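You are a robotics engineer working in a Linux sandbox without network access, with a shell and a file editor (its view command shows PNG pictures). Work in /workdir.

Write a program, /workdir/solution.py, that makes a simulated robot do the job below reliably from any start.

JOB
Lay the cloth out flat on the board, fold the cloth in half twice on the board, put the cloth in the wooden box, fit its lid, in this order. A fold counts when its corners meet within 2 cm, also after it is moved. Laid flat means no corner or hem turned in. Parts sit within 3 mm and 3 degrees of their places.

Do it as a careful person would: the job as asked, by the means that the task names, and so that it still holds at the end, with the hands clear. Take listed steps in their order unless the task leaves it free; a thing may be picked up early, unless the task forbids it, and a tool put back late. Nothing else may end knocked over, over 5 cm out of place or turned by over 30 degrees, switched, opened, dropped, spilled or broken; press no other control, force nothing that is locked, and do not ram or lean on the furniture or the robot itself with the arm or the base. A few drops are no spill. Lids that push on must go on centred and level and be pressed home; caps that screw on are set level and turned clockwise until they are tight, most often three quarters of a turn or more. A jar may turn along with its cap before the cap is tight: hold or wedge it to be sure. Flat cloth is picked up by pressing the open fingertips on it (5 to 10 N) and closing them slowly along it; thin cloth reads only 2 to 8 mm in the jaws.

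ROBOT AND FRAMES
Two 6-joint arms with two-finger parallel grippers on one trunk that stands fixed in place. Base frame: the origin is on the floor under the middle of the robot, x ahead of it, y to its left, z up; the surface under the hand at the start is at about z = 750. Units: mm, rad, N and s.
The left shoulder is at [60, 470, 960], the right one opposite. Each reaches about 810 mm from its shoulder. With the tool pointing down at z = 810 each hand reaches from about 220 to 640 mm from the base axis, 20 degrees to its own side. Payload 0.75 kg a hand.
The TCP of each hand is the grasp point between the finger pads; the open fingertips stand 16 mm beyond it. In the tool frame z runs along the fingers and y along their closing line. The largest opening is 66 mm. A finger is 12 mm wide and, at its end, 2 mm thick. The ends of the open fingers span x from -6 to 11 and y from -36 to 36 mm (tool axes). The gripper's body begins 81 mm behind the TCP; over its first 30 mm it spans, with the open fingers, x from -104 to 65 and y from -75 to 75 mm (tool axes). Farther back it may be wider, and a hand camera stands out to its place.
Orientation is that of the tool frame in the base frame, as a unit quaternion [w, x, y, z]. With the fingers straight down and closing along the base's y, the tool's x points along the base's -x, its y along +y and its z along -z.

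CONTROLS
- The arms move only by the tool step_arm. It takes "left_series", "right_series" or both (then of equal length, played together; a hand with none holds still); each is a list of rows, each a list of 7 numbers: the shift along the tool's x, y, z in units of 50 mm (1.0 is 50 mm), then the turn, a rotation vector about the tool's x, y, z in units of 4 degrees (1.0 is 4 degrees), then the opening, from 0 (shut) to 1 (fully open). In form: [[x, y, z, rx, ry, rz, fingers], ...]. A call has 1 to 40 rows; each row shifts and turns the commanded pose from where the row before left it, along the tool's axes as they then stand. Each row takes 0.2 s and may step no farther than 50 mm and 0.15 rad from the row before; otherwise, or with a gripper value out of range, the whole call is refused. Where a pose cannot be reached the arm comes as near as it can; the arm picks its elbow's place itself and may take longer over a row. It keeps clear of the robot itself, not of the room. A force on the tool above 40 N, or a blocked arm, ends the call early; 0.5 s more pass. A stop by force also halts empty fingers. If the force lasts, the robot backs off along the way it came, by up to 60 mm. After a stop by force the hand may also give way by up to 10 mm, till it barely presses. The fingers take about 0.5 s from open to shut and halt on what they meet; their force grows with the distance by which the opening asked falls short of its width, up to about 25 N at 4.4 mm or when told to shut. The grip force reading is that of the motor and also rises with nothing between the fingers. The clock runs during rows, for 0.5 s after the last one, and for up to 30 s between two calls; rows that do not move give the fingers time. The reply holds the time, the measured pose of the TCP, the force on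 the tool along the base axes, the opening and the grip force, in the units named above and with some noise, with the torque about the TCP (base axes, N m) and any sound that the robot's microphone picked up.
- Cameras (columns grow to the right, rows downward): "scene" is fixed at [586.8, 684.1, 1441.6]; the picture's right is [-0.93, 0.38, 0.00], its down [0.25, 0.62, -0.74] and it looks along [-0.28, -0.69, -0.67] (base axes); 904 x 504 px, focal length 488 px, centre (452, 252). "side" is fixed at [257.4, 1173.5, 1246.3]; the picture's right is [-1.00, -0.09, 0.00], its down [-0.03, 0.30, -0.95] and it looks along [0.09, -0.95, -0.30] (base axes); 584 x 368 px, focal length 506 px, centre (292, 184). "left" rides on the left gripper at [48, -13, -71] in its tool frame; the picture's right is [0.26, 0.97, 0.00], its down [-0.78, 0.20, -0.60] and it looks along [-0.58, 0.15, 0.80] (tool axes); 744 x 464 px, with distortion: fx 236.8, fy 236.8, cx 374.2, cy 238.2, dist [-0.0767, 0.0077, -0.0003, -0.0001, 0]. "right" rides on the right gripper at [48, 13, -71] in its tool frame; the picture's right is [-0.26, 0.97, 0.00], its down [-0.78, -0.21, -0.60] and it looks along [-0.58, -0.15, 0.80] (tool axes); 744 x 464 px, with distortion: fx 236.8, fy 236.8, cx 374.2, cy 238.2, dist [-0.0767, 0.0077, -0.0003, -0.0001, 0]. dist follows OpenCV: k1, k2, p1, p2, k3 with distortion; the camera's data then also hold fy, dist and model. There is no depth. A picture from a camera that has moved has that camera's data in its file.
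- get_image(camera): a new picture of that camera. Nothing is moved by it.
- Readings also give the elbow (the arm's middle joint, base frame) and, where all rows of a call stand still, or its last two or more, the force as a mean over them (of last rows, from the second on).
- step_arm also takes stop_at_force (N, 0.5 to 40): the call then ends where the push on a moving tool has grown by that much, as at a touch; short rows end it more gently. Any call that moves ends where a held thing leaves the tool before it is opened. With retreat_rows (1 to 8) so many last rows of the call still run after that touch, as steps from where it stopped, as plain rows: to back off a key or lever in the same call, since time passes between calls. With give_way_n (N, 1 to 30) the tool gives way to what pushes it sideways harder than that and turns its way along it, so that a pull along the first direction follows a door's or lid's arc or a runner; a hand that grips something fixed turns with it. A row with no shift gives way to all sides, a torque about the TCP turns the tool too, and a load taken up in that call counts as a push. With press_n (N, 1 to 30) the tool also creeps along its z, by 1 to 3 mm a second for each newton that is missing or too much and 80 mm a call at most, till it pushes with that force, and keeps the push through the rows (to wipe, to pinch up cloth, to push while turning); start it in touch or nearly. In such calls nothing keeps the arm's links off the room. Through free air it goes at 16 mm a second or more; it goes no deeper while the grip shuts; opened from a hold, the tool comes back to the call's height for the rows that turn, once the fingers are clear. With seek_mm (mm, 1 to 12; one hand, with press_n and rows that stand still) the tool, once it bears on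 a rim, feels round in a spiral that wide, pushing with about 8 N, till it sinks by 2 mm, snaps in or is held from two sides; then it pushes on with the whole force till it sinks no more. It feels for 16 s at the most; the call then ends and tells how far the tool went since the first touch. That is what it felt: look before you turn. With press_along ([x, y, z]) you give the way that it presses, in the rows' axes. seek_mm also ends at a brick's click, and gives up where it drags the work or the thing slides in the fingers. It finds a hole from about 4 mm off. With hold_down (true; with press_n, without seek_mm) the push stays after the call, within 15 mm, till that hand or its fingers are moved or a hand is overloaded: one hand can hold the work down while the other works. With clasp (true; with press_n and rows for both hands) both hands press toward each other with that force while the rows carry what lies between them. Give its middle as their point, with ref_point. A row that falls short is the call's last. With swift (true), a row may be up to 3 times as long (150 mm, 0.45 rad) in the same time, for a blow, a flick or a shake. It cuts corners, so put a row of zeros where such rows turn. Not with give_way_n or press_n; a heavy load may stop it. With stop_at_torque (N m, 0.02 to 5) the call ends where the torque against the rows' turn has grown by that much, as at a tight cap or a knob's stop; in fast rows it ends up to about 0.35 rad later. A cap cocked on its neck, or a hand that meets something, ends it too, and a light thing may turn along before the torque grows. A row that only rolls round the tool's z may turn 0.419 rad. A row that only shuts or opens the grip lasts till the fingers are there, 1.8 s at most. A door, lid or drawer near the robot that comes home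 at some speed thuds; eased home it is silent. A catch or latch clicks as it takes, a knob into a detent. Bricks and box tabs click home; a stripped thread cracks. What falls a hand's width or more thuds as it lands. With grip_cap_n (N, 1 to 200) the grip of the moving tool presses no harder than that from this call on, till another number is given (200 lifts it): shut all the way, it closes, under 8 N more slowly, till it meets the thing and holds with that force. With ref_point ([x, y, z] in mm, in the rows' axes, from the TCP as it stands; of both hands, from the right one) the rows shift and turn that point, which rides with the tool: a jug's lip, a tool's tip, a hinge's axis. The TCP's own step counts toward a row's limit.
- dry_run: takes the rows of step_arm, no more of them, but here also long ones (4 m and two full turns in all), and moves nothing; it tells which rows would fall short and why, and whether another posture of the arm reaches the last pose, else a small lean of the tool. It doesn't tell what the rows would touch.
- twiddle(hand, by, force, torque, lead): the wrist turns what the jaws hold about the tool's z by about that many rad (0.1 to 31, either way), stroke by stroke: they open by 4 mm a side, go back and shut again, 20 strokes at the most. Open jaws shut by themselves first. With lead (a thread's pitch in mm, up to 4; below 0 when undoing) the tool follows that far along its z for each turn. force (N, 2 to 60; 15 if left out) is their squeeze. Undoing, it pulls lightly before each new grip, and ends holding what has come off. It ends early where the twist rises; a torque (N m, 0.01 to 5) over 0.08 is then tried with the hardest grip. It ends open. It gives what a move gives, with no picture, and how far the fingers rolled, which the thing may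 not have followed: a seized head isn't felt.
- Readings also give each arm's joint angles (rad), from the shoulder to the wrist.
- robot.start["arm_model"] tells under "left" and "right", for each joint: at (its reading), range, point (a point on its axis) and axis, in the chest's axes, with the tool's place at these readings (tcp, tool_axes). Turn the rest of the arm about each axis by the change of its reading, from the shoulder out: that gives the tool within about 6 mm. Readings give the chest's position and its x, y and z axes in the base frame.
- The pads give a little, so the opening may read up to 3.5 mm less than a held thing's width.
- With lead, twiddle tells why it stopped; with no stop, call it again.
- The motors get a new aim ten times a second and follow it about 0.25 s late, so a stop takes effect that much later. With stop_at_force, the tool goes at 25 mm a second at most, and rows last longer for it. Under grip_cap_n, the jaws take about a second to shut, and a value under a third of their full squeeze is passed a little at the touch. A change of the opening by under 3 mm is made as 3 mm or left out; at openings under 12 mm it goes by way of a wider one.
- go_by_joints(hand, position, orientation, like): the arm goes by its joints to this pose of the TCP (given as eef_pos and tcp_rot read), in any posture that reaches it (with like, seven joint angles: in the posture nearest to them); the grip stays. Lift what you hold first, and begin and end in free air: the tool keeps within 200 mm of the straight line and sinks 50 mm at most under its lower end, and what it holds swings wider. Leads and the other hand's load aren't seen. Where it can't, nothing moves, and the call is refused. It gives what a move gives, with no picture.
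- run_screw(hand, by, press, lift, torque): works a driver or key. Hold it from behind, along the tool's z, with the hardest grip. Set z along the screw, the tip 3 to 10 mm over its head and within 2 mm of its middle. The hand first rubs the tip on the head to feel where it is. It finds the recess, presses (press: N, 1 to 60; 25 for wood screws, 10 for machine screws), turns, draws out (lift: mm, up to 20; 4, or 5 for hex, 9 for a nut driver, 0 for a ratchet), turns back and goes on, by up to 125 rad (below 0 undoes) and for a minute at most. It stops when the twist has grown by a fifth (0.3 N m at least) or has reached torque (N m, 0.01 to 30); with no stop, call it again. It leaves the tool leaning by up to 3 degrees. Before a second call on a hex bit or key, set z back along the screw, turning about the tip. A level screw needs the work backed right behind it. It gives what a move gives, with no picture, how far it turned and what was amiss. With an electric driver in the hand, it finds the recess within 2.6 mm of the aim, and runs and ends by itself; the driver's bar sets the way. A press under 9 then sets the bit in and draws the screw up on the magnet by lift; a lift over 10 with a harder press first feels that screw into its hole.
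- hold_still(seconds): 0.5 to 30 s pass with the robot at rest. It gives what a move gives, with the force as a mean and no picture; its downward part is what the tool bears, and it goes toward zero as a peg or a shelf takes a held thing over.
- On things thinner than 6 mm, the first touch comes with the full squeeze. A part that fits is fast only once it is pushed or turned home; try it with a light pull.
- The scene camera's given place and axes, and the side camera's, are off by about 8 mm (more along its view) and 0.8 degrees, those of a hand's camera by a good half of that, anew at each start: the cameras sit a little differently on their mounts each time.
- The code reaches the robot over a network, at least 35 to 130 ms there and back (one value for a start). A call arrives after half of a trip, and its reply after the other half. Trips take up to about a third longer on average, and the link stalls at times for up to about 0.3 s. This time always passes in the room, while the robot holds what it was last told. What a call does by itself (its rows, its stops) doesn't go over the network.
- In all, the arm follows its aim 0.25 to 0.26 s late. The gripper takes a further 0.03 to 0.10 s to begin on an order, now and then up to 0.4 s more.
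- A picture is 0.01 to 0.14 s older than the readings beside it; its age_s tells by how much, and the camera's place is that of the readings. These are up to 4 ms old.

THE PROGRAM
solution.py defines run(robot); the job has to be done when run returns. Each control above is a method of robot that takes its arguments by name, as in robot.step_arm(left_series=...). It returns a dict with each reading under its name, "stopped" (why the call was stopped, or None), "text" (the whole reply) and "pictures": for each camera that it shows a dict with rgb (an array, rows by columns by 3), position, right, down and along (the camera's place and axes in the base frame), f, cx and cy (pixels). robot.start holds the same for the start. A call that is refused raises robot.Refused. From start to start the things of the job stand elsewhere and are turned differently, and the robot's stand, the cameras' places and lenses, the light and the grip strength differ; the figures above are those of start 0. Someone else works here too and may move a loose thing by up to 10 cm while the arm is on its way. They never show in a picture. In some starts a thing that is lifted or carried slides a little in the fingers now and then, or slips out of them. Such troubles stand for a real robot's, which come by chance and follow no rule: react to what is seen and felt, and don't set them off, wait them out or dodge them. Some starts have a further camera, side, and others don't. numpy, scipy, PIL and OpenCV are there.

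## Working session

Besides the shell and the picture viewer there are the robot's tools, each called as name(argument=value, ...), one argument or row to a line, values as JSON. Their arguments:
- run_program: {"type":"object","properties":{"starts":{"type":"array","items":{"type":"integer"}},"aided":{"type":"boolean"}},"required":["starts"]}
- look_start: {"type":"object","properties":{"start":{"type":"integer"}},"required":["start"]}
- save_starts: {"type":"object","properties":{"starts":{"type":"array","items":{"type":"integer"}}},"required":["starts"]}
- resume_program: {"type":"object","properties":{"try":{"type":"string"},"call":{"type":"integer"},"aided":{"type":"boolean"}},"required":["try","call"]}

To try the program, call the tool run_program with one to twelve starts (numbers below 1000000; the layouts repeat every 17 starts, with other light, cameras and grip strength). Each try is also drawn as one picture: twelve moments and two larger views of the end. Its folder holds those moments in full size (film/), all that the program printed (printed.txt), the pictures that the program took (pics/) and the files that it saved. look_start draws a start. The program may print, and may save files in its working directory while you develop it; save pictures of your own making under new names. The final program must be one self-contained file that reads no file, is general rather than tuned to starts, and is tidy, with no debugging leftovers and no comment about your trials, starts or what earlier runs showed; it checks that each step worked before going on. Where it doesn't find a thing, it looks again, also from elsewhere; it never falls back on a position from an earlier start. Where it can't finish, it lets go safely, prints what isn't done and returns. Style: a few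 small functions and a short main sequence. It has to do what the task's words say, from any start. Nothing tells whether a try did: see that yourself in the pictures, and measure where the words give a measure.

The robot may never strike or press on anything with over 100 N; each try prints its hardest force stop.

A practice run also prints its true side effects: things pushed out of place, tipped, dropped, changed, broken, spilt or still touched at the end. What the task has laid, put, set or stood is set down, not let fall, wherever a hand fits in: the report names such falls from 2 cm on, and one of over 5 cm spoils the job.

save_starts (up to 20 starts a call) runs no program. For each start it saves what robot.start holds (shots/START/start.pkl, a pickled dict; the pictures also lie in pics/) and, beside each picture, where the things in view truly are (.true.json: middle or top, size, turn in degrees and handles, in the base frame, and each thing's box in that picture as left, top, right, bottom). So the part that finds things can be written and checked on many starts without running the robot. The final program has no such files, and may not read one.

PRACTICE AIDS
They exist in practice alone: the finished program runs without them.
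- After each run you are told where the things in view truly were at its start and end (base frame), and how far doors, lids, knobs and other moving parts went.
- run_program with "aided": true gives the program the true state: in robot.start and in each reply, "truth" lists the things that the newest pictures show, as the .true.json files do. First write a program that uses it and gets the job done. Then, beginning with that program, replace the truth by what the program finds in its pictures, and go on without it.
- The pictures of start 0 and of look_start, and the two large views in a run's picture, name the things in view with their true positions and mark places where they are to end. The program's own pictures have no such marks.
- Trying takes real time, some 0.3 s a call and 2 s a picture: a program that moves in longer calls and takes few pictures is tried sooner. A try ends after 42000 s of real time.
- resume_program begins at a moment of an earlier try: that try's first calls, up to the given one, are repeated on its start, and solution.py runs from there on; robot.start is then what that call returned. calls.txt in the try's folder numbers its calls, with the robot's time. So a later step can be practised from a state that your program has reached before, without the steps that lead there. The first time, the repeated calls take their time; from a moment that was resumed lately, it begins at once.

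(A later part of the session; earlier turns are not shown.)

```bash
cd /workdir && cat src/e_sight.py src/f_cloth.py
```

```text
# ---------------------------------------------------------------- seeing the cloth

class Cloth:
    """The cloth as seen from above: a level grid with its footprint."""

    PITCH = 2.0

    def __init__(self, views, around, board, half=300):
        self.points = ground(np.r_[around[:2], board.centre[2] + 2], 0, half, self.PITCH)
        shown = np.array([view.shows(self.points) for view in views])
        colours = np.array([view.colours(view.pixels(self.points)) for view in views])
        pale = np.array([self.pale(view, seen, board) for view, seen in zip(views, colours)])
        allowed = (self.points[..., 0] > 150) | (abs(self.points[..., 1]) > 680)
        allowed &= (abs((self.points - board.centre) @ turn(UP * board.yaw)) < (280, 590, 9)).all(-1)
        parts = ndimage.label(ndimage.binary_opening(
            (pale | ~shown).all(0) & pale.any(0) & allowed, np.ones((3, 3))))[0]
        largest = parts == np.bincount(parts.ravel(), minlength=2)[1:].argmax() + 1
        self.mask = ndimage.binary_fill_holes(ndimage.binary_closing(largest, np.ones((3, 3))))
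        self.whole = ndimage.binary_erosion(shown.any(0), iterations=3)[self.mask].all()
        self.cells = self.points[self.mask]
        self.share = len(self.cells) * (self.PITCH / CLOTH) ** 2
        self.roomy = (self.points - board.centre) @ heading(board.yaw + QUARTER) > 10 - BOARD / 2
        self.raised = pale.any(0) & ~pale.all(0) & shown.all(0)

    @staticmethod
    def pale(view, colours, board):
        """Which colours are neither blue like the table nor as dark or as yellow as the board."""
        brown = view.colours(view.pixels(ground(*board, BOARD / 2 - 6, 6)))
        brown = brown[(warmth(brown) > .33) & (brown[..., 0] > np.maximum(1.17 * brown[..., 1], 70))]
        _, board_green, board_blue = np.median(brown, 0) if len(brown) > 200 else (130, 100, 75)
        green, blue = colours[..., 1], colours[..., 2]
        warm = warmth(colours) > -.12
        bright = blue > np.maximum(1.25 * board_blue, .58 * ndimage.maximum_filter(blue * warm, 7))
        return ndimage.binary_closing(warm & bright & (green / blue < .96 * board_green / board_blue))

    def at(self, layer, points):
        cells = (np.asarray(points) - self.points[0, 0])[..., :2] / self.PITCH
        return ndimage.map_coordinates(layer.astype(float), np.moveaxis(cells, -1, 0), order=1)

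    def corner(self, first, second):
        """Where the edges meet that face these two ways."""
        if self.share < .01:
            raise Trouble("the cloth is not where it was")
        inner = self.cells[(self.cells @ (first + second)).argmax()] - 32 * (first + second)
        steps, band = np.arange(.5, 60)[:, None, None], np.arange(-20, 21, 4)[:, None]
        return inner + sum(way * np.median(self.at(self.mask, inner + steps * way + band * other).sum(0))
                           for way, other in permutations((first, second)))

    def frame(self):
        """The rectangle around the cloth: its middle, its yaw, and its depth and width."""
        middle, sizes, angle = cv2.minAreaRect(self.cells[:, :2].astype(np.float32))
        quarters = -round(angle / 90)
        return np.r_[middle, self.cells[0, 2]], angle * DEG + quarters * QUARTER, np.roll(sizes, quarters)

    def axes(self):
        """The ways ahead and to the left along the sides of the cloth."""
        return turn(UP * self.frame()[1]).T[:2]

    def outer_corners(self):
        """The corners of the cloth as a rectangle: far left, near left, near right and far right."""
        way, across = self.axes()
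        return np.array([self.corner(way * out, across * side) for out, side in ((1, 1), (-1, 1), (-1, -1), (1, -1))])

    def sides(self):
        """The lengths of its far, left, near and right sides."""
        corners = self.outer_corners()
        return length(corners - np.roll(corners, 1, 0))

    def tips(self):
        """The tips of the outline, likeliest first. The cloth's own corners are sharp, low and far out."""
        def around(layer, radius):
            disc = length(ground(np.zeros(3), 0, radius, self.PITCH)) < radius
            return cv2.filter2D(layer.astype(float), -1, disc / disc.sum())

        blunt = np.where(self.mask, around(self.mask, 30), 1)
        odds = 6.7 - 26 * blunt - 6 * around(self.raised, 36) + length(self.points - self.cells.mean(0)) / 65
        peaks = (odds == ndimage.maximum_filter(odds, 25)) & (blunt < .45) & self.roomy
        return sorted((Corner(place, bearing(self.cells[length(self.cells - place) < 45].mean(0) - place), chance)
                       for place, chance in zip(self.points[peaks], expit(odds[peaks]))), key=lambda tip: -tip.merit)

    def square_corners(self):
        """The places where the outline is most like a right angle, the best first."""
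        line = np.arange(-21, 70, self.PITCH)
        wedge, found = np.float32(np.minimum.outer(line, line) > 0), []
        for yaw in np.arange(0, 360, 4) * DEG:
            points = ground(self.cells.mean(0), yaw, 300, self.PITCH)
            misfit = cv2.matchTemplate(np.float32(self.at(self.mask, points)), wedge, cv2.TM_SQDIFF) / wedge.size
            found += [Corner(points[i + 10:i + 12, j + 10:j + 12].mean((0, 1)), yaw + QUARTER / 2, 1 - misfit[i, j])
                      for i, j in np.argwhere((misfit == ndimage.minimum_filter(misfit, 31)) & (misfit < .07))]
        found.sort(key=lambda corner: -corner.merit)
        return [corner for k, corner in enumerate(found)
                if all(length(corner.place - better.place) > 50 for better in found[:k])]


def lookout(arm, centre, scale=1.0):
    """A pose from which this hand's camera sees the surroundings of centre, clear of the fingers."""
    for back, off in product(range(190, 600, 50), (90, 75, 60, 45)):
        yaw, lean = -arm.side * off * DEG, np.arctan2(back + 160, 440) - 22 * DEG
        tip = centre + (UP * 370 - heading(yaw) * back) * scale
        rot = pointing(yaw, lean) @ turn(UP * arm.side * 10 * DEG)
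        if arm.reaches(tip, rot):
            return Step(tip, rot, 1.0)
    raise Trouble(f"the {arm.name} hand cannot look at {np.round(centre)}")


def survey(rig, centre):
    """Lift the hands and take a picture of centre with each of them."""
    if any(arm.holding for arm in rig.arms):
        let_go(rig)
    rig.move({arm: [rig.rise(arm), lookout(arm, centre), Step()] for arm in rig.arms})
    return [rig.look(arm) for arm in rig.arms]


def find_cloth(rig, expected):
    """Look for the cloth where it is expected, then all along the table."""
    for centre in (expected, *(place_on(rig.board, 0, left) for left in (0, 360, -250))):
        for _ in range(2):
            cloth = Cloth(survey(rig, centre), centre, rig.board)
            if cloth.share < .07:
                break
            if cloth.whole:
                return cloth
            centre = cloth.cells.mean(0)
        else:
            return cloth
    raise Trouble("the cloth is not in view")


# ---------------------------------------------------------------- spreading the cloth

def work_place(rig, ahead=32, aside=28):
    """A place at most so far from the middle of the board, drawn toward where both hands reach best."""
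    toward = (np.array([420.0, 0, 0]) - rig.board.centre) @ turn(UP * rig.board.yaw)
    return place_on(rig.board, np.clip(toward[0], -ahead, ahead), np.clip(toward[1], -aside, aside))


def open_place(rig):
    """A place for the open cloth where the hands have room on both sides of it."""
    return np.array([400.0, max(rig.board.centre[1] + 65, 0), rig.board.centre[2]])


def apart(holds):
    """Whether two hands at these poses keep off each other."""
    (first, first_rot, _), (second, second_rot, _) = holds.values()
    way = heading(bearing(second - first))
    body = np.vstack([Arm.BODY, [(side * 45, 0, -HAND) for side in (1, -1)]])
    return (body @ first_rot.T @ way).max() - (body @ second_rot.T @ way).min() + 20 < length(second - first)


def within_reach(hold):
    if not hold:
        raise Trouble("a hand does not reach the place that it needs")
    return hold


def on_ground(board, hold):
    """A hold, tilted where only one of its fingers comes down on the board."""
    span = hold.opening * 66
    first, second = off_centre(board, hold.tip + np.outer((-.5, .5), hold.rot[:, 1] * span)) > BOARD / 2
    return Step(hold.tip, hold.rot @ turn(X * (int(second) - int(first)) * BOARD_HEIGHT / span), hold.opening)


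def pinch(rig, holds, force=7, slides=None):
    """Press the open fingertips down and close them slowly on the cloth. Gives where they were pressed."""
    holds = {arm: within_reach(hold) for arm, hold in holds.items()}
    rig.park([arm for arm in rig.arms if arm not in holds and not arm.holding])
    rig.move({arm: [arm.step_to(hold.tip + UP * 110, *hold[1:])] for arm, hold in holds.items()}, tries=1)
    pressed = {}
    for tilt in (0, 1.5 * DEG, -1.5 * DEG):
        rig.move({arm: [Step(hold.tip + UP * up, on_ground(rig.board, hold).rot @ turn(X * tilt)) for up in (50, 20, 7)]
                  for arm, hold in holds.items()}, 130)
        rig.press(holds, force, [1.0] * 8)
        rig.feel_board(holds)
        pressed.update({arm: Step(arm.goal.tip, hold.rot) for arm, hold in holds.items()})
        widest = max(hold.opening for hold in holds.values())
        stopped = rig.press(holds, force, [*np.arange(widest - .06, .17, -.06), 0.0, 0.0], slides, grip_cap_n=22)
        for squeeze in (23, 24):
            if stopped or min(arm.squeeze for arm in holds) < 12:
                stopped = rig.press(holds, min(force, 8), [0.0] * 3, grip_cap_n=squeeze)
        holds = {arm: Step(*hold[:2], min(hold.opening + .12, 1)) for arm, hold in holds.items() if not arm.holding}
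        if not holds:
            return pressed
        rig.move({arm: [arm.step_to(arm.goal.tip + UP * 30, hold.rot), Step(opening=hold.opening)]
                  for arm, hold in holds.items()})
    raise Trouble("the fingers did not catch the cloth")


def unpinch(rig, holds, slides=None):
    """Open the fingers while they press down, which draws the pinched ridge flat."""
    rig.press(holds, 3, [0.0] * 6 + [*np.linspace(.2, .6, 7)], slides)


def let_go(rig):
    """Lower what hangs in the hands to the board, and open them."""
    loaded = {arm: arm.goal for arm in rig.arms if arm.holding}
    if any(step.tip[2] > rig.board.centre[2] + 65 for step in loaded.values()):
        middle = np.mean([step.tip for step in loaded.values()], 0)
        ends = {arm: Step(work_place(rig) + np.clip(step.tip - middle, -140, 140) * (X + Y), step.rot)
                for arm, step in loaded.items()}
        with suppress(Trouble):
            rig.park([arm for arm in rig.arms if arm not in loaded])
            rig.carry({arm: rig.rise(arm) for arm in loaded}, shifted(ends, UP * 150), shifted(ends, UP * 20))
    rig.grip(rig.arms, 1.0)


def slide_cloth(rig, cloth, goal, angle=0.0):
    """Press on the cloth with both hands, and slide it to goal, square to the board or turned on by an angle."""
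    def ends(share, up):
        lead, yaw = min(share * 2.5, 1), mix(start.yaw, rig.board.yaw + angle, share)
        return {arm: Step(start.centre + shift * lead + turn(UP * yaw) @ [0, arm.side * (108 + 10 * lead), up],
                          pointing(yaw + facing, lean * DEG))
                for arm, facing, lean in zip(rig.arms, (-QUARTER, 0), (5, 20))}

    start = Square(*cloth.frame()[:2])
    shift = goal - start.centre
    shift += shift * min((6 if angle else 16) / length(shift), 1)
    SAY('DO turn' if angle else 'DO slide', shift.round(), round((start.yaw - rig.board.yaw) / DEG))
    rig.move({arm: [arm.step_to(*step[:2], 1.0)] for arm, step in ends(0, 110).items()})
    rig.carry(ends(0, 16), speed=130)
    rig.press(ends(0, 0), 6, [1.0] * 10)
    rig.carry(*(ends(share, 2) for share in (.2, .4, .6, .8, 1)), speed=60, press_n=6)


def press_on(rig, places, opening=1.0):
    """Press the fingertips of each hand on the cloth at its place."""
    holds = {arm: within_reach(arm.level_step(place, -arm.side * QUARTER, opening, 30, 30))
             for arm, place in places.items()}
    rig.move({arm: [rig.rise(arm), *(arm.step_to(hold.tip + UP * up, *hold[1:]) for up in (80, 25, 10))]
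              for arm, hold in holds.items()})
    rig.press(holds, 5, [opening] * 8)


def drag(rig, shifts):
    """Slide the hands that press on the cloth."""
    goals = {arm: arm.goal.tip + shift for arm, shift in shifts.items()}
    for _ in range(4):
        rests = {arm: (goal - arm.goal.tip) * (X + Y) for arm, goal in goals.items()}
        if any(rests[arm] @ shift > 2.5 * length(shift) for arm, shift in shifts.items()):
            rows = int(max(map(length, rests.values())) / 10) + 3
            rig.press({arm: Step(*arm.goal[:2], arm.opening) for arm in shifts}, 5, [1.0] * rows,
                      {arm: rest / rows for arm, rest in rests.items()})


def lay_down(rig, ends, way, drop):
    """Trail the hanging cloth onto the board along way, till the hands are at ends."""
    path = [shifted(ends, (UP * up - way * back) * drop) for back, up in (
        (1.2, 1.1), (1.18, 1.0), (.97, .88), (.54, .54), (.28, .18), (.17, .04), (0, 0))]
    rig.carry(path[0])
    rig.carry(*path[1:], speed=160)


def tip_hold(arm, tip):
    """A pose with the fingers astride a tip, or as nearly so as the arm reaches; or None."""
    place = tip.place + heading(tip.inward) * P['depth']
    outward = bearing(place - arm.shoulder)
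    facing = outward + wrap(tip.inward - outward, np.pi)
    return arm.level_step(place, facing, 1.0, 20) or arm.level_step(place, facing, .8, 90)


def corner_hold(arm, corner, way):
    """A pose with both fingers on a corner, closing along the hem that runs most nearly this way; or None."""
    other, hem = sorted((heading(corner.inward + sign * QUARTER / 2) for sign in (1, -1)), key=way.dot)
    tip = corner.place + hem * 32 + other * 17
    outward = bearing(tip - arm.shoulder) / 2
    return arm.level_step(tip, outward + wrap(bearing(other) - outward, np.pi), .68, 20)


def turned_hold(arm, hold, tip, angle):
    """A level pose at tip, turned from hold by this angle as far as the wrist allows."""
    yaw = bearing(hold.rot[:, 1]) - QUARTER
    outward = bearing(tip - arm.shoulder)
    yaw = outward + np.clip(wrap(yaw - outward) + wrap(angle), -2.2, 2.2)
    return arm.level_step(tip, yaw, None, 30) or Step(tip, pointing(yaw))


def fetch(rig, place):
    """Bring the cloth from a place on the right back to the board. Gives where it then lies."""
    holds = {rig.right: rig.right.level_step(place, bearing(place - rig.right.shoulder), .7, 40)}
    pinch(rig, holds, 8)
    rig.carry(shifted(holds, UP * 350))
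    let_go(rig)
    return work_place(rig)


def shake_out(rig, cloth):
    """Hang the cloth from the left hand and lay it down lengthwise. Gives where it then lies."""
    hold = next(filter(None, (tip_hold(rig.left, tip) for tip in cloth.tips())), None)
    if not hold:
        return fetch(rig, cloth.cells[length(cloth.cells - work_place(rig)).argsort()[len(cloth.cells) // 10]])
    end = Step(np.array([370.0, -90.0, rig.board.centre[2] + 10]), pointing(-60 * DEG))
    pinch(rig, {rig.left: hold})
    rig.carry({rig.left: Step(hold.tip + UP * 330, hold.rot)})
    lay_down(rig, {rig.left: end}, -Y, 410)
    SAY('DO shake')
    rig.grip([rig.left], 1.0)
    return end.tip + Y * 190


def best_pair(rig, cloth, used):
    """The tips that are likeliest to be the ends of one hem, one for each hand and not both just used."""
    def rating(pair):
        span = length(pair[0].place - pair[1].place)
        again = all(length((used - tip.place)[:, :2]).min() < 65 for tip in pair)
        handy = np.interp(span, (140, 250, 330, 350), (0, 1, 1, .3))
        handy *= abs(pair[0].place - pair[1].place)[1] / span + 3
        return pair[0].merit * pair[1].merit * handy / (1 + 9 * again)

    for pair in sorted(filter(rating, combinations(cloth.tips(), 2)), key=rating, reverse=True)[:8]:
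        for left, right in sorted(permutations(pair), key=lambda order: order[1].place[1]):
            holds = {rig.left: tip_hold(rig.left, left), rig.right: tip_hold(rig.right, right)}
            if left.place[1] > right.place[1] - 80 and all(holds.values()) and apart(holds):
                return {rig.left: left, rig.right: right}
    return None


def draw_taut(rig, holds, span):
    """Draw the hands apart, high over the table, till the cloth holds them back. Gives its length between them."""
    for span in np.arange(min(span - 12, 260), 440, 18):
        rig.carry({arm: Step(open_place(rig) + Y * arm.side * span / 2 + UP * 330, hold.rot)
                   for arm, hold in holds.items()})
        reached = length(rig.left.pose()[0] - rig.right.pose()[0])
        if reached < span - 12:
            break
    return reached - 13


def stretch_out(rig, cloth, pair):
    """Hang the cloth by two tips, draw it taut and lay it down. Gives where it then lies."""
    def ends(span):
        middle = open_place(rig) + way * 137 + Y * max(span / 2 - 190, 0) + UP * 8
        return {arm: turned_hold(arm, hold, middle + Y * arm.side * span / 2,
                                 bearing(-way - Y * arm.side) - pair[arm].inward) for arm, hold in holds.items()}

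    holds = {arm: tip_hold(arm, tip) for arm, tip in pair.items()}
    left, right = (hold.tip for hold in holds.values())
    way = X * np.sign(np.cross(left - right, cloth.cells.mean(0) - right)[2])
    pinch(rig, holds)
    rig.carry(shifted(holds, UP * 200))
    span = draw_taut(rig, ends(CLOTH - 25), length(left - right))
    lay_down(rig, ends(span), way, np.interp(span, (300, 400), (285, 215)))
    SAY('DO stretch', int(span), [arm.width for arm in holds], int(way[0]))
    rig.grip(holds, 1.0)
    return open_place(rig)


def hem_holds(rig, corners):
    """Holds on two of these corners that end one hem, and the length that it lacks; or None."""
    def rating(pair):
        return -sum(corner.merit + .02 * abs(np.cos(corner.inward)) for corner in pair)

    for left, right in sorted(permutations(corners, 2), key=rating):
        hem = left.place - right.place
        way, angles = hem / length(hem), wrap(np.array([right.inward, left.inward + np.pi]) - bearing(hem))
        if 265 < length(hem) < 335 and way[1] > .5 and angles.prod() < 0 and abs(abs(angles) - .8).max() < .45:
            holds = {rig.left: corner_hold(rig.left, left, -way), rig.right: corner_hold(rig.right, right, way)}
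            if all(holds.values()) and apart(holds):
                return holds, CLOTH - length(hem)
    return None


def take_hem(rig, holds, lack, middle):
    """Pinch and lift both ends of a hem. Gives the poses that will hold it stretched across middle."""
    left, right = (hold.tip for hold in holds.values())
    along, across = bearing(left - right), rig.board.yaw + QUARTER
    pinch(rig, holds, slides={arm: -2 * arm.side * heading(along) for arm in holds})
    span = length(rig.left.goal.tip - rig.right.goal.tip) + lack - 6
    SAY('DO hem', [(a.width, rig.robot.nearest(a.goal.tip)[:2]) for a in holds], round(lack), round(span))
    rig.carry(shifted(holds, UP * 200 + (work_place(rig) - mix(left, right, .5)) / 2))
    return {arm: turned_hold(arm, hold, middle + heading(across) * arm.side * span / 2, across - along)
            for arm, hold in holds.items()}


def release_hem(rig, ends):
    """Set the hands down inward, so that the corners trail outward, and draw the hem flat."""
    outward = {arm: arm.side * heading(rig.board.yaw + QUARTER) for arm in ends}
    rig.move({arm: [Step(end.tip - outward[arm] * inward + UP * up, end.rot) for inward, up in ((-2, 12), (17, 7))]
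              for arm, end in ends.items()}, 40)
    unpinch(rig, ends, {arm: outward[arm] * 6.8 for arm in ends})


def lay_flat(rig, cloth, holds, lack):
    """Hang the cloth by both ends of a hem and trail it onto the board. Gives where it then lies."""
    left, right = (hold.tip for hold in holds.values())
    way = heading(rig.board.yaw) * np.sign(np.cross(left - right, cloth.cells.mean(0) - right)[2])
    ends = take_hem(rig, holds, lack, work_place(rig) - X * 6 + way * 138)
    lay_down(rig, shifted(ends, UP * 20), way, 275)
    release_hem(rig, ends)
    return work_place(rig)


class Hem:
    """A side hem, pinched up by the other hand so that the hand on its side can get it between its fingers."""

    def __init__(self, rig, cloth, arm, middle, inset):
        self.rig, self.arm, self.holder, self.inset = rig, arm, rig.arms[arm is rig.left], inset
        self.way, self.out = cloth.axes() * [[1], [arm.side]]
        self.place = middle + self.out * cloth.at(cloth.mask, middle + np.arange(220)[:, None] * self.out).sum()
        self.hold = self.holder.level_step(self.place - self.out * inset, bearing(self.out), .66, 10, 6)
        pinch(rig, {self.holder: self.hold})

    def held(self, along, up):
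        return self.holder.step_to(self.place - self.out * (self.inset + 3) + self.way * along + UP * up,
                                   pointing(bearing(self.out), 40 * DEG))

    def jaws(self, along, inside, up, roll, opening, slant=0):
        """The pose with the lower fingertip there. The hand is rolled and slanted ahead by so many degrees."""
        rot = sideways(self.arm, bearing(self.way) + slant * DEG * self.arm.side, 54, roll)
        lower = self.place - self.out * inside + self.way * along + UP * up
        return self.arm.step_to(*over_finger(lower, rot, opening))

    def enter(self, end, inside, slant):
        """Lift the hem, reach under it and gather its far (end 1) or near (end -1) part between the fingers."""
        rig, arm, holder, jaws = self.rig, self.arm, self.holder, self.jaws
        rig.move({holder: [self.held(0, 58)]})
        rig.move({arm: [jaws(10 * end, -40, up, 40 * end, .8) for up in (100, 25)]})
        rig.move({arm: [jaws(10 * end, -25, 9, 40 * end, .8), Step(), jaws(10 * end, inside - 10, 7, 40 * end, .8)]}, 80)
        rig.move({holder: [self.held(0, 46), self.held(0, 34)],
                  arm: [jaws(30 * end, inside - 4, 12, 25 * end, .55, slant * end / 2),
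                        jaws(50 * end, inside, 16, 10 * end, .2, slant * end)]}, 60)


def sideways(arm, yaw, lean, roll=0):
    """A hand pointing across yaw from its own side, one finger above the other, and rolled forward; in degrees."""
    return pointing(yaw - arm.side * QUARTER, lean * DEG) @ turn(-UP * arm.side * (90 + roll) * DEG)


def over_finger(lower, rot, opening):
    """The step that brings the lower fingertip to this place."""
    return Step(lower + rot[:, 1] * np.sign(rot[2, 1]) * opening * 33, rot, opening)


def comb_hem(rig, cloth, arm, ends):
    """Draw these ends of a side hem through the nearly shut fingers, which opens corners that are turned in."""
    hem = Hem(rig, cloth, arm, cloth.frame()[0], 19)
    SAY('DO comb', arm.name[0], ends, hem.holder.width)
    for end in ends:
        hem.enter(end, 44, 9)
        rig.move({arm: [Step(opening=P['gap']), Step(), Step()]}, grip_cap_n=200)
        SAY('bit', arm.width, arm.squeeze)
        if arm.squeeze < 8:
            rig.move({hem.holder: [hem.held(-end * back, 25) for back in (5, 20, 35)],
                      arm: [hem.jaws(end * along, inside, 14, 0, P['gap'], end * slant)
                            for along, inside, slant in P['path']]}, 60)
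        rig.move({arm: [Step(opening=.5), arm.step_to(arm.goal.tip + hem.out * 86 + UP * 70, arm.goal.rot)]})
    rig.move({hem.holder: [Step(hem.hold.tip + UP * 10, hem.hold.rot)]}, 100)
    unpinch(rig, {hem.holder: hem.hold})


def stretch_hem(rig, cloth, side):
    """Press on both ends of the far, left, near or right hem (side 0 to 3), and draw its pleats out."""
    corners = cloth.outer_corners()
    first, second = corners[[(0, 3), (0, 1), (1, 2), (2, 3)][side], :]
    way, lack = heading(bearing(first - second)), CLOTH + 6 - length(first - second)
    inward = np.cross(UP, way) * np.sign(np.cross(UP, way) @ (corners.mean(0) - first))
    SAY('DO pull', side, round(lack))
    press_on(rig, {arm: corner + inward * 24 - way * arm.side * 42 for arm, corner in zip(rig.arms, (first, second))}, .1)
    drag(rig, {arm: way * arm.side * lack / 2 for arm in rig.arms})


def turned_in(cloth):
    """For each outer corner of the open cloth, whether it is blunt or one of its hems is short."""
    short = cloth.sides() < CLOTH - 15
    return (length(cloth.cells - cloth.outer_corners()[:, None]).min(1) > 9) | short | np.roll(short, -1)


def lies_flat(cloth):
    """Whether the cloth is a full square with four sharp corners."""
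    SAY('flat?', round(cloth.share, 2), *([cloth.sides().round(), length(cloth.cells - cloth.outer_corners()[:, None]).min(1).round()] if cloth.share > .7 else []))
    return cloth.share > .95 and not turned_in(cloth).any()


def attempt(rig, action, cloth, *arguments):
    """Try an action on the cloth. Gives the cloth as it then lies."""
    with recovering(rig):
        action(rig, cloth, *arguments)
    cloth = find_cloth(rig, cloth.cells.mean(0))
    rig.robot.t and lies_flat(cloth)
    return cloth


def bring(rig, cloth, goal, slack):
    """Slide the cloth till it lies square to the board, within slack of goal. Gives it as it then lies."""
    for _ in range(3):
        middle, yaw, _ = cloth.frame()
        if length(goal - middle) > slack or abs(yaw - rig.board.yaw) > slack / 2 * DEG:
            cloth = attempt(rig, slide_cloth, cloth, goal)
    return cloth


def tidy(rig, cloth):
    """Comb out the corners that are turned in, and stretch the hems. Gives the cloth as it then lies."""
    for arm, corners, side in ((rig.right, [3, 2], 3), (rig.left, [0, 1], 1)):
        if turned_in(cloth)[corners].any():
            goal = open_place(rig)
            goal[1] = goal[1] if arm is rig.right else np.clip(cloth.frame()[0][1], work_place(rig)[1], -10)
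            cloth = bring(rig, cloth, goal, 22)
            cloth = attempt(rig, comb_hem, cloth, arm, np.array([1, -1])[turned_in(cloth)[corners]])
            cloth = attempt(rig, stretch_hem, cloth, side)
    for side in range(4):
        if cloth.sides()[side] < CLOTH - 10:
            cloth = attempt(rig, stretch_hem, cloth, side)
    return cloth


def spread(rig):
    """Shake, stretch and comb the cloth till it lies flat on the board."""
    place, used, shares = place_on(rig.board, 0, 300), np.zeros((1, 3)), []
    for _ in range(P['rounds']):
        with recovering(rig):
            cloth = find_cloth(rig, place)
            place, shares = cloth.cells.mean(0), [*shares, cloth.share]
            for again in range(4):
                if rig.robot.t > P['until']: raise SystemError
                if cloth.share > NEARLY_OPEN and not lies_flat(cloth):
                    if again:
                        cloth = attempt(rig, slide_cloth, bring(rig, cloth, work_place(rig), 50), work_place(rig), QUARTER)
                    cloth = tidy(rig, cloth)
            if lies_flat(cloth):
                cloth = bring(rig, cloth, work_place(rig, 25, 25), 14)
                if lies_flat(cloth) and off_centre(rig.board, cloth.outer_corners()).max() < BOARD / 2 - 4:
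                    return cloth
                continue
            stuck = len(shares) > 4 and max(shares[-3:]) < min(max(shares[:-3]) + .05, NEARLY_OPEN)
            hem, pair = hem_holds(rig, cloth.square_corners()), best_pair(rig, cloth, used)
            if stuck or np.ptp(cloth.cells, axis=0).max() < 240 or not (hem or pair):
                place, shares = shake_out(rig, cloth), []
            else:
                place = lay_flat(rig, cloth, *hem) if hem else stretch_out(rig, cloth, pair)
        used = np.array([arm.goal.tip for arm in rig.arms])
    raise Trouble("the cloth does not come to lie flat")


@contextmanager
def recovering(rig):
    """Report trouble, let go safely and carry on."""
    try:
        yield
    except (Trouble, rig.robot.Refused) as trouble:
        SAY('TROUBLE', [arm.width for arm in rig.arms])
        print(trouble)
        with suppress(Trouble, rig.robot.Refused):
            let_go(rig)
```

```bash
cd /workdir && cat src/g_fold.py src/h_box.py src/i_main.py dev/p.py dev/e20.py dev/e37.py; cat mk.py; cat dev/spy.py
```

```text
# ---------------------------------------------------------------- folding

def hem_at_edge(rig, near, aside):
    """Look from beside the board. Gives how far ahead the near left corner lies, and how far left the hem beside it."""
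    arm, points = rig.left, ground(place_on(rig.board, near, BOARD / 2, -1), rig.board.yaw, 50, 1.5)
    rig.move({arm: [rig.rise(arm), at_edge(rig, near + 55, -50, 70), at_edge(rig, near + 55, -40, 25), Step(), Step()]})
    view, cells = rig.look(arm), within(rig.board, points)
    colours = view.colours(view.pixels(points))
    jutting = (cells[..., 1] > BOARD / 2 + 5) & (warmth(colours) > 0) & (colours[..., 0] > 80) & view.shows(points)
    cells = cells[ndimage.binary_opening(jutting | Cloth.pale(view, colours, rig.board), np.ones((4, 4)))]
    if len(cells) < 200:
        raise Trouble("the left hand does not see its corner")
    near = cells[(cells @ (Y - X)).argmax(), 0]
    return near, cells[abs(cells[:, 0] - near - aside) < 6, 1].max(initial=0)


def at_edge(rig, ahead, inside, up, opening=1.0, lean=60):
    """The left hand's pose with its lower fingertip so far inside the left edge of the board."""
    lower = place_on(rig.board, ahead, BOARD / 2 - inside, up)
    return over_finger(lower, sideways(rig.left, rig.board.yaw, lean), opening)


def shut_on_cloth(rig, arm, layers):
    """Shut the fingers. Gives whether they hold so many layers by their faces."""
    rig.move({arm: [Step(opening=0.0), Step(), Step()]}, grip_cap_n=10)
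    SAY('gripped', arm.width, rig.robot.in_hand(arm) if rig.look(arm) else 0)
    return abs(arm.width - 1.1 - .8 * layers) < .45


def take_at_edge(rig, corner, layers, overhang, shift):
    """Shift the near left corner out over the edge of the board, and take it by its faces."""
    arm, near = rig.left, within(rig.board, corner)[0]
    for aside in (18, 22, 14, 18):
        for rest in range(6, -1, -1):
            near, hem = hem_at_edge(rig, near, aside)
            lack = BOARD / 2 + overhang - hem
            SAY('lack', round(lack), rig.robot.nearest(place_on(rig.board, near, hem)))
            if abs(lack) < 1.5 + layers or not rest:
                break
            shift(near, lack - 6 * (lack > 14))
        rig.move({arm: [at_edge(rig, near + aside, -17 - overhang, up, 1.0) for up in (15, -2)]}, 100)
        rig.press({arm: arm.goal}, 2, [1.0] * 6)
        rig.press({arm: arm.goal}, 2, [1.0] * 8, {arm: (at_edge(rig, near + aside, 8, 0).tip - arm.goal.tip) * (X + Y) / 8})
        ahead = within(rig.board, arm.goal.tip)[0]
        rig.robot.both(('at edge', arm.pose()[0] - at_edge(rig, near, 0, -6, 1.0).tip), [arm])
        rig.move({arm: [at_edge(rig, ahead, *point) for point in ((-1, 4, 1.0), (0, 10, .9), (1, 12, .6, 57), (2, 14, .15, 54))]}, 50)
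        if shut_on_cloth(rig, arm, layers):
            return
        rig.move({arm: [at_edge(rig, ahead, inside, 6, .5) for inside in (0, -45)]}, 60, grip_cap_n=200)
    raise Trouble("the left hand missed its corner")


def take_from_hem(rig, cloth):
    """Take the near right corner by its faces with the right hand, while the left one holds its hem up."""
    (left, right), (way, across) = rig.arms, cloth.axes()
    hem = Hem(rig, cloth, right, cloth.outer_corners()[2] + way * P['d'] + across * 60, 32)
    hem.place += way * 25
    hem.enter(-1, P['inside'], 0)
    if not shut_on_cloth(rig, right, 1):
        raise Trouble("the right hand missed its corner")
    rig.move({left: [Step(hem.hold.tip + UP * 10 - way * 10, hem.hold.rot)],
              right: [hem.jaws(-85, P['inside'], 14, 0, 0.0)]}, 80)
    unpinch(rig, {left: hem.hold})
    rig.move({left: [rig.rise(left)], right: [hem.jaws(-105, P['inside'] + 15, 14, 0, 0.0)]})


def held_corner(rig, arm, view):
    """How far the corner in these fingers lies to their side and behind their tips, as the other hand sees it."""
    tip, rot = arm.pose()
    plane = ground(np.zeros(3), 0, 70, 1)[..., (1, 2, 0)]
    colours = view.colours(view.pixels(tip + plane @ rot.T))
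    red = colours[..., 0]
    pale = Cloth.pale(view, colours, rig.board) & (red > .55 * np.median(red[80:110, 50:90]))
    parts = ndimage.label(ndimage.binary_fill_holes(ndimage.binary_opening(pale, np.ones((3, 3)))))[0]
    pale = parts == np.bincount(parts.ravel(), minlength=2)[1:].argmax() + 1
    finger = plane[ndimage.binary_closing(pale, np.ones((1, 31))) & ~pale & (length(plane - 4 * X) < 16)]
    end = finger[finger[:, 2] > finger[:, 2].max() - 4].mean(0) - 4 * X if len(finger) > 15 else np.zeros(3)
    cells = plane[pale] - end
    if (length(cells) < 20).sum() < 100:
        raise Trouble(f"the corner in the {arm.name} hand is not in view")
    aside, _, ahead = cells[(cells @ (X - 1.3 * UP)).argmax()]
    aside = mix(aside, cells[cells[:, 2] < 12, 0].max(), .6)
    SAY('held', round(aside), round(ahead), end[::2].round(), rig.robot.in_hand(arm))
    return aside, min(ahead - 5, -7)


def lower_corner(rig, arm, way):
    """The far corner of the cloth's lower half, as the hand sees it that carries the upper half."""
    part = Cloth([rig.look(arm)], arm.goal.tip + way * 110, rig.board, 100)
    SAY('lower', rig.robot.nearest(part.corner(way, np.cross(UP, way) * arm.side))[:2])
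    return part.corner(way, np.cross(UP, way) * arm.side)


def carry_over(rig, held, follow=lambda step, roll: {}):
    """Roll the hands over with the corners that they hold, to just above the far corners. Gives their last poses."""
    def poses(places, on, up, roll):
        steps = {arm: Step(place + way * on + UP * up, sideways(arm, yaw, 54 + 24 * np.sin(roll * DEG) ** 2, roll))
                 for arm, place in places.items()}
        return {**steps, **follow(steps[rig.left], roll)}

    yaw, (way, across, _) = rig.board.yaw, turn(UP * rig.board.yaw).T
    span = CLOTH - 10 + sum(ahead for _, ahead in held.values())
    places = {arm: rig.left.goal.tip - UP * 18 - across * span * (arm is rig.right) for arm in held}
    rig.carry(*(poses(places, *point) for point in (
        (0, 55, 25), (5, 105, 55), (15, 135, 85), (75, 110, 120), (105, 90, 135))), speed=120)
    rig.robot.both('top')
    places = {arm: lower_corner(rig, arm, way) - way * aside + across * arm.side * ahead
              for arm, (aside, ahead) in held.items()}
    rig.carry(poses(places, -30, 55, 170), poses(places, -6, 22, 180), speed=100)
    return {arm: poses(places, 0, 15, 180)[arm] for arm in held}


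def set_corners_down(rig, ends):
    """Open the fingers a little at these poses, and draw them out to the side."""
    rig.move({arm: [end] for arm, end in ends.items()}, 40)
    rig.robot.both(('laid', [arm.pose()[0] - end.tip for arm, end in ends.items()]))
    rig.move({arm: [Step(end.tip + end.rot[:, 1] * 5 * arm.side, end.rot, .2), Step(), Step()]
              for arm, end in ends.items()}, grip_cap_n=200)
    rig.move({arm: [arm.step_to(end.tip - heading(bearing(end.rot[:, 2])) * out + UP * up, end.rot)
                    for out, up in ((25, 2), (50, 12), (55, 70))] for arm, end in ends.items()}, 60)


def first_fold(rig, cloth):
    """Take both near corners by their faces, and carry them over to the far ones."""
    def shift(near, lack):
        rig.move({right: [Step(right.goal.tip + across * lack, right.goal.rot), Step()]}, 80)
        if lack > 0:
            press_on(rig, {left: place_on(rig.board, near + 45, BOARD / 2 - 45 - lack)}, .5)
            drag(rig, {left: across * lack})

    (left, right), across = rig.arms, heading(rig.board.yaw + QUARTER)
    goal = place_on(rig.board, 0, max(80, -35 - rig.board.centre[1]))
    cloth = bring(rig, cloth, np.r_[425, goal[1:]], 12)
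    take_from_hem(rig, cloth)
    take_at_edge(rig, cloth.outer_corners()[1], 1, 10, shift)
    held = {arm: held_corner(rig, arm, rig.look(other)) for arm, other in permutations(rig.arms)}
    set_corners_down(rig, carry_over(rig, held))


def turn_strip(rig, cloth):
    """Turn the strip so that its hems lie along the left edge of the board, and press its fold flat."""
    goal = place_on(rig.board, np.clip(418 - place_on(rig.board, 0, 170)[0], -25, 45), 146)
    cloth = attempt(rig, slide_cloth, cloth, np.minimum(goal, (415, 40, np.inf)), QUARTER)
    near, far = cloth.outer_corners()[2:] + Y * 6
    holds = filter(None, (rig.right.level_step(mix(near, far, share), bearing(far - near) + QUARTER, 1.0)
                          for share in (.135, .237, .446, .554, .763, .865)))
    rig.move({rig.right: [Step(hold.tip + UP * up, *hold[1:]) for hold in holds for up in (45, 15, -8, -8, 45)]}, 150)
    rig.park([rig.right])
    press_on(rig, {rig.left: cloth.frame()[0] + Y * 25})
    drag(rig, {rig.left: goal - cloth.frame()[0]})
    return goal


def second_fold(rig, cloth):
    """Carry the near end of the strip over to its far end."""
    def follow(step, roll):
        return {right: Step(step.tip + across * span + UP * roll / 12 + way * (lead * np.cos(roll * DEG) - roll / 7), hold.rot)}

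    (left, right), (way, across) = rig.arms, cloth.axes()
    press_on(rig, {right: cloth.outer_corners()[1] + way * 60 - across * 72})
    take_at_edge(rig, cloth.outer_corners()[1], 2, 18, lambda near, lack: drag(rig, {right: across * lack}))
    rig.move({right: [rig.rise(right), lookout(right, left.goal.tip - across * 100, .55), Step()]})
    view = rig.look(right)
    held = {left: held_corner(rig, left, view)}
    corner = Cloth([view], left.goal.tip, rig.board, 170).corner(-way, -across)
    hold = right.level_step(corner + way * 18 + across * 20, bearing(across), .72, 20, 30)
    pinch(rig, {right: hold}, 10, {right: 2 * way})
    lead, span = np.array([way, across]) @ (right.goal.tip - left.goal.tip)
    ends = carry_over(rig, held, follow)
    rig.grip([right], 1.0)
    rig.move({right: [right.step_to(right.goal.tip + way * on + UP * up, hold.rot, opening) for on, up, opening in (
        (0, 35, 1.0), (-30, 35, .1), (-30, -18, .1), (20, -19, .1), (55, -21, .1), (35, 25, .1))]}, 80)
    set_corners_down(rig, ends)
    rig.park([right])
    press_on(rig, {left: ends[left].tip - UP * 12 + way * (held[left][0] - 18) - across * (held[left][1] + 14)}, .1)


# ---------------------------------------------------------------- box and lid

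def spot_wood(view, board):
    """The rough places of the box and of the lid, which is the one with a dark knob."""
    def free(points):
        return np.all([off_centre(square, points) > size / 2 for square, size in zip(squares, (BOARD, BOX))], 0)

    def knob(square):
        red = view.colours(view.pixels(ground(square.centre + UP * 20, 0, 40, 2)))[..., 0]
        return ndimage.black_tophat(ndimage.uniform_filter(red, 5), 25)[10:-10, 10:-10].max() / np.median(red)

    squares = [board]
    for _ in range(2):
        squares.append(find_square(view, place_on(board, 40, -380, LID_HEIGHT - BOARD_HEIGHT), 380, BOX, free)[1])
    box, lid = sorted(squares[1:], key=knob)
    return Square(box.centre + UP * (BOX_HEIGHT - LID_HEIGHT), box.yaw), lid


def fit_slab(views, rough, height, spread, least):
    """The top of the box or the lid, fitted to at least so many points of its outline in these views."""
    def square(x):
        return Square(rough.centre + x[:3] * (spread, spread, 2), wrap(rough.yaw, QUARTER) + x[3] * 5 * DEG)

    x, agreeing = fit_outlines(lambda x: [(view, *slab_outline(square(x), BOX, height, view.place)) for view in views],
                               4, (45, 25, 10, 4))
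    SAY('fit', x.round(1), agreeing, square(x).centre, round(square(x).yaw / DEG, 1))
    if agreeing < least:
        raise Trouble("the box or its lid is not where it was seen")
    return square(x)


def look_down(rig, centre):
    """Pictures of centre from above, with the right hand turned three ways."""
    arm, views = rig.right, []
    for yaw in (60, 0, -60):
        rig.move({arm: [rig.rise(arm), arm.step_to(centre, pointing(yaw * DEG), 1.0, 230), Step()]})
        views.append(rig.look(arm))
    return views


def find_box_and_lid(rig):
    """Spot both with the scene camera, or else with the hand's, and measure them from nearby."""
    rig.park(rig.arms)
    for left in (None, -380, -480, -280):
        if left:
            rig.move({rig.right: [rig.right.step_to(place_on(rig.board, 40, left), pointing(QUARTER), 1.0, 380)]})
        box, lid = spot_wood(rig.look(rig.right) if left else rig.scene(), rig.board)
        try:
            return [fit_slab(look_down(rig, rough.centre), rough, height, 25, 70)
                    for rough, height in ((box, BOX_HEIGHT), (lid, LID_PLATE))]
        except Trouble as trouble:
            print(trouble)
    raise Trouble("the box and its lid are not in view")


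def stow(rig, cloth, box):
    """Hang the folded cloth by its four corners and lay it into the box. Gives the box."""
    def above_floor(across, up):
        tip = place_on(box, across, across, up - BOX_DEPTH)
        return {arm: Step(tip, turn(UP * wrap(box.yaw + QUARTER / 2 - yaw)) @ holds[arm].rot)}

    arm, yaw = rig.right, cloth.frame()[1] + QUARTER / 2
    holds = {arm: arm.level_step(cloth.outer_corners()[0] - heading(yaw) * 33, yaw, 1.0)}
    pinch(rig, holds, 6)
    rig.robot.both(('pinched', arm.width), [arm])
    rig.carry(shifted(holds, UP * 100 - heading(yaw) * 20), shifted(holds, UP * 255 - heading(yaw) * 100), speed=100)
    rig.carry(above_floor(-60, 255), speed=150)
    box = fit_slab([rig.look(arm), rig.scene()], box, BOX_HEIGHT, 25, 15)
    rig.carry(*(above_floor(*point) for point in ((-70, 240), (-40, 190), (10, 115), (60, 40), (62, 16))), speed=80)
    rig.grip(holds, .4)
    rig.carry(above_floor(62, 80))
    return box


def take_lid(rig, lid):
    """Grip the knob with the fingertips on the lid."""
    arm, outward = rig.right, bearing(lid.centre - rig.right.shoulder)
    hold = within_reach(arm.level_step(lid.centre, outward + wrap(lid.yaw + QUARTER / 2 - outward, QUARTER), 1.0, 40))
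    rig.move({arm: [rig.rise(arm), *(arm.step_to(hold.tip + UP * up, hold.rot, 1.0) for up in (130, 60))]})
    if length(fit_slab([rig.look(arm)], lid, LID_PLATE, 25, 8).centre - lid.centre) > 7:
        raise Trouble("the lid has moved")
    rig.carry({arm: Step(hold.tip + UP * 9, hold.rot)}, speed=100)
    grip_knob(rig)


def grip_knob(rig):
    rig.press({rig.right: rig.right.goal}, 3, [1.0] * 6 + [.8, .6, .5, .42, .34, 0.0, 0.0], grip_cap_n=200)
    if abs(rig.right.width - KNOB) > 4:
        raise Trouble("the fingers missed the knob")


def put_lid_on(rig, box, lid):
    """Take the lid, see how it sits in the hand, and press it home. If it stays too high, lay it back."""
    def too_high():
        SAY('lid at', arm.goal.tip - home[arm].tip, round(arm.goal.tip[2] - taken[arm].tip[2], 1))
        return arm.goal.tip[2] - taken[arm].tip[2] > BOX_HEIGHT - LID_PLATE + 3.5

    arm = rig.right
    take_lid(rig, lid)
    taken = {arm: arm.goal}
    rig.carry(shifted(taken, UP * 90), speed=100)
    tip, rot = arm.pose()
    held = fit_slab([rig.look(arm)], Square(lid.centre + tip - taken[arm].tip, lid.yaw), LID_PLATE, 3, 0)
    swing = turn(UP * wrap(box.yaw - held.yaw, QUARTER))
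    home = {arm: Step(box.centre + UP * LID_PLATE + swing @ (tip - held.centre), swing @ rot)}
    rig.carry(shifted(home, UP * 55), speed=120)
    rig.carry(shifted(home, UP * 14), speed=60)
    rig.press(home, 10, [0.0] * 12)
    if too_high():
        rig.press(home, 15, [0.0] * 5, seek_mm=6)
    rig.press(home, 20, [0.0] * 4 + [1.0] * 8)
    rig.press(home, 3, [1.0] * 8)
    if too_high():
        grip_knob(rig)
        rig.carry(shifted(home, UP * 55), shifted(taken, UP * 90), shifted(taken, UP * 4), speed=100)
        raise Trouble("the lid did not go home")


# ---------------------------------------------------------------- the job

def check_fold(rig, place, depth, width):
    """Look at the folded cloth. Where its sides show that the corners do not meet, undo the fold."""
    cloth = find_cloth(rig, place)
    excess = cloth.sides() - (width, depth, width, depth)
    SAY('check', depth, width, excess.round(), round(cloth.share, 2), rig.robot.offsets())
    if excess.max() > 22 or excess.min() < -25:
        P['tries'] > 1 and fetch(rig, cloth.cells.mean(0))
        raise Trouble("the fold is not true")
    return cloth


def fold_twice(rig, cloth):
    """Fold the flat cloth to a strip, and the strip to a square. Gives where that then lies."""
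    first_fold(rig, cloth)
    place = turn_strip(rig, check_fold(rig, work_place(rig), CLOTH / 2, CLOTH))
    second_fold(rig, check_fold(rig, place, CLOTH, CLOTH / 2))
    place, goal = find_cloth(rig, place).frame()[0], work_place(rig, 60, 0) - (30, 60, 0)
    SAY('folded', rig.robot.offsets())
    press_on(rig, {rig.right: place + heading(bearing(goal - place)) * 35})
    drag(rig, {rig.right: goal - place})
    return goal


def pack_cloth(rig):
    for _ in range(P['tries']):
        with recovering(rig):
            place = fold_twice(rig, spread(rig))
            box, _ = find_box_and_lid(rig)
            box = stow(rig, check_fold(rig, place, CLOTH / 2, CLOTH / 2), box)
            cloth = Cloth(look_down(rig, box.centre), box.centre, rig.board, 200)
            SAY('in box', round(cloth.share, 2), off_centre(box, cloth.cells).max().round(), cloth.sides().round(), rig.robot.offsets())
            return
    raise Trouble("the cloth could not be folded and put away")


def close_box(rig):
    for _ in range(3):
        with recovering(rig):
            return put_lid_on(rig, *find_box_and_lid(rig))
    raise Trouble("the lid is not on")


def main(rig):
    calibrate(rig)
    pack_cloth(rig)
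    close_box(rig)
    rig.park(rig.arms)
P={'rounds':18,'tries':1,'until':650,'gap':.045,'path':((80,46,14),(120,46,20),(155,46,25)),'depth':21,'d':95,'inside':33}
def run(robot):
    spy=Spy(robot); rig=attach(spy,Rig(spy))
    try: main(rig)
    except Exception: import traceback; spy.say(traceback.format_exc()[-700:])
    print(' '*3000)
def fetch(*a): raise SystemError
def run(robot):
    spy=Spy(robot); rig=attach(spy,Rig(spy))
    try:
        place=fold_twice(rig,find_cloth(rig,work_place(rig)))
        box,_=find_box_and_lid(rig)
        box=stow(rig,check_fold(rig,place,CLOTH/2,CLOTH/2),box)
        cloth=Cloth(look_down(rig,box.centre),box.centre,rig.board,200)
        SAY('in box',round(cloth.share,2),off_centre(box,cloth.cells).max().round(),rig.robot.offsets())
    except Exception: import traceback; spy.say(traceback.format_exc()[-400:])
    print(' '*3000)
#!/usr/bin/env python3
"""mk.py exp.py [try call]: src/*.py + spy + exp -> solution.py (state of the calibration taken from that try)"""
import sys,glob,pickle,py_compile,os
os.chdir('/workdir')
def views(d):
    f=open(f'/workdir/runs/{d}/views.pkl','rb')
    while True:
        try: yield pickle.load(f)
        except EOFError: return
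if __name__=='__main__':
    st=next(views(sys.argv[2]))['state'] if len(sys.argv)>2 else None
    open('solution.py','w').write(''.join(open(f).read() for f in sorted(glob.glob('src/*.py')))+f'\nSTATE={st!r}\nCALL0={sys.argv[3] if st else 0}\n'+open('dev/spy.py').read()+''.join(open(f).read() for f in sys.argv[1].split('+')))
    py_compile.compile('solution.py',doraise=True); os.system('date')
import pickle, time, sys
np.set_printoptions(precision=1, suppress=True, linewidth=220)
class Spy:
    """dev wrapper: logs each call"""
    def __init__(s,robot):
        s.r=robot; s.Refused=robot.Refused; s.start=dict(robot.start); s.T={}; s.n=CALL0; s.t0=time.time(); s.rig=None; s.log=open('log.txt','w'); s.pk=open('views.pkl','wb'); s.t=0; s.marks={}
        s.start['pictures']=dict(s.start.get('pictures',{})); s.note(s.start)
        for h in ('left','right'):
            if h not in s.start['pictures']: s.start['pictures'][h]=s.get_image(camera=h)['pictures'][h]
    def note(s,r):
        for t in r.get('truth',[]): s.T[t['name']]=t
    def where(s):
        f=sys._getframe(2); o=[]
        while f and f.f_code.co_name!='run':
            if f.f_code.co_name not in('move','picture','<listcomp>','<dictcomp>','call','main','pack_cloth','fold_twice','close_box'): o.append(f.f_code.co_name)
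            f=f.f_back
        return '/'.join(o[::-1])
    def cloth(s):
        t=s.T.get('cloth'); return f"{np.array(t['own_corners']).astype(int).tolist()} open={t['lies_open']} top={t['top_z']}" if t else ''
    def corners(s): return np.array(s.T['cloth']['own_corners'])
    def state(s):
        g=s.rig; return dict(err={a.name:a.error.tolist() for a in (g.left,g.right)},mount={a.name:[m.tolist() for m in a.mount] for a in (g.left,g.right)},scene=g.scene_error.tolist(),board=g.board and [g.board.centre.tolist(),float(g.board.yaw)],arms=[a.name for a in g.arms])
    def get_image(s,camera):
        r=s.r.get_image(camera=camera); s.n+=1; s.note(r); w=s.where(); print(s.n,'pic',camera,w,file=s.log,flush=True)
        if s.rig and s.rig.board:
            p=dict(r['pictures'][camera]); p['rgb']=cv2.imencode('.jpg',p['rgb'],[1,97,cv2.IMWRITE_JPEG_SAMPLING_FACTOR,cv2.IMWRITE_JPEG_SAMPLING_FACTOR_444])[1]
            pickle.dump(dict(n=s.n,cam=camera,where=w,pic=p,q={a.name:a.joints for a in (s.rig.left,s.rig.right)},w={a.name:a.width for a in (s.rig.left,s.rig.right)},T=dict(s.T),state=s.state()),s.pk); s.pk.flush()
        return r
    def __getattr__(s,name):
        def call(**k):
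            r=getattr(s.r,name)(**k); s.n+=1; s.note(r); s.t=r.get('time_s',s.t); o=f"{s.n} {name if name!='step_arm' else ''} {s.where()} t={s.t} {r.get('stopped') or ''}"
            for a in (s.rig.left,s.rig.right):
                if (a.name+'_series' in k or k.get('hand')==a.name) and name!='dry_run':
                    a.read(r); o+=f"\n     {a.name[0]} {a.pose()[0]} e={a.pose()[0]-a.goal.tip} F={r[a.name+'_force']} w={a.width} g={a.squeeze} lean={np.arcsin(-a.pose()[1][2,0])/DEG:.0f} tilt={np.arcsin(a.pose()[1][2,1])/DEG:.1f} face={wrap(bearing(a.pose()[1][:,1])-QUARTER)/DEG:.0f}"
            x=[l for l in r.get('text','').split('\n') if l.strip() and not l.startswith(('left_','right_','time_s','chest','truth','stopped','left joints','right joints','stops so'))]
            if x: o+='\n     TEXT '+' | '.join(x)[:300]
            d=s.gap()
            if d<45: o+=f'\n     NEAR {d:.0f}'
            c=s.cloth()
            if c!=s.marks.get('c'): o+='\n     cloth '+c; s.marks['c']=c
            for x in r:
                if 'sound' in x or 'heard' in x: o+=f'\n     {x} {r[x]}'
            print(o,file=s.log,flush=True); return r
        return call
    def gap(s):
        P=[]
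        for a in (s.rig.left,s.rig.right):
            t,R=a.pose(); w=t-R[:,2]*HAND; e=a.shoulder+turn(UP*a.joints[0])@turn(Y*a.joints[1])@UPPER_ARM
            P.append(np.vstack([t+Arm.BODY@R.T,np.linspace(t,w,6),np.linspace(w,e,8)]))
        return length(P[0][:,None]-P[1]).min()
    def nearest(s,p):
        c=s.corners()+s.rig.board.centre-s.T['board']['top']; return (p-c[length(c-p).argmin()]).round()
    def in_hand(s,a):
        c=s.corners()+s.rig.board.centre-s.T['board']['top']; t,R=a.pose(); return ((c[length(c-t)<120]-t)@R).astype(int).tolist()
    def offsets(s):
        c=s.corners(); return 'OFF '+str(sorted(int(length(a-b)) for a,b in combinations(c,2) if length(a-b)<150))
    def both(s,tag,only=None):
        A=only or [a for a in s.rig.arms if a.pose()[0][1]<500]
        for a in A: s.rig.look(a)
        if only: return s.say(*tag)
        s.rig.scene(); s.say(tag,[(a.width,a.pose()[0].round()) for a in A])
    def inspect(s,cloth):
        rig=s.rig; mid,yaw,size=cloth.frame(rig.board.yaw); C=cloth.outer_corners(rig.board.yaw)
        def over(arm,p,face,H=230):
            rot=pointing(face,-4*DEG); return arm.step_to(p+UP*H-rot@arm.mount[0],rot,1.0)
        def shots(P):
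            rig.park([a for a in rig.arms if a not in P]); rig.move({a:[p,Step()] for a,p in P.items()}); [rig.look(a) for a in P]
        with suppress(Trouble):
            if size.min()>250:
                for l,r in ((0,3),(1,2)): shots({rig.left:over(rig.left,C[l],yaw-QUARTER),rig.right:over(rig.right,C[r],yaw+QUARTER)})
            elif size[1]>250: shots({rig.left:over(rig.left,C[1],yaw-QUARTER),rig.right:over(rig.right,C[2],yaw+QUARTER)})
            elif size[0]>250:
                for k in (2,3): shots({rig.right:over(rig.right,C[k],yaw+QUARTER)})
            else:
                shots({rig.right:rig.right.step_to(C[3]-heading(yaw+1.3)*25+UP*35,pointing(yaw+1.3,40*DEG),1.0)})
    def say(s,*a):
        print(f'#{s.n} t={s.t} real={time.time()-s.t0:.0f}',*a,s.cloth(),flush=True); print('##',*a,file=s.log,flush=True)
def attach(spy,rig):
    spy.rig=rig; globals()["SAY"]=spy.say
    if STATE and spy.start['time_s']>0:
        for a in (rig.left,rig.right):
            a.error=np.array(STATE['err'][a.name]); a.mount=tuple(np.array(m) for m in STATE['mount'][a.name]); a.goal=Step(*a.pose()); a.opening=0.0 if a.squeeze>2 else min(1.,a.width/66)
        rig.scene_error=np.array(STATE['scene']); rig.board=Square(np.array(STATE['board'][0]),STATE['board'][1]); rig.arms=[a for a in rig.arms if a.name in STATE['arms']]
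    return rig
```

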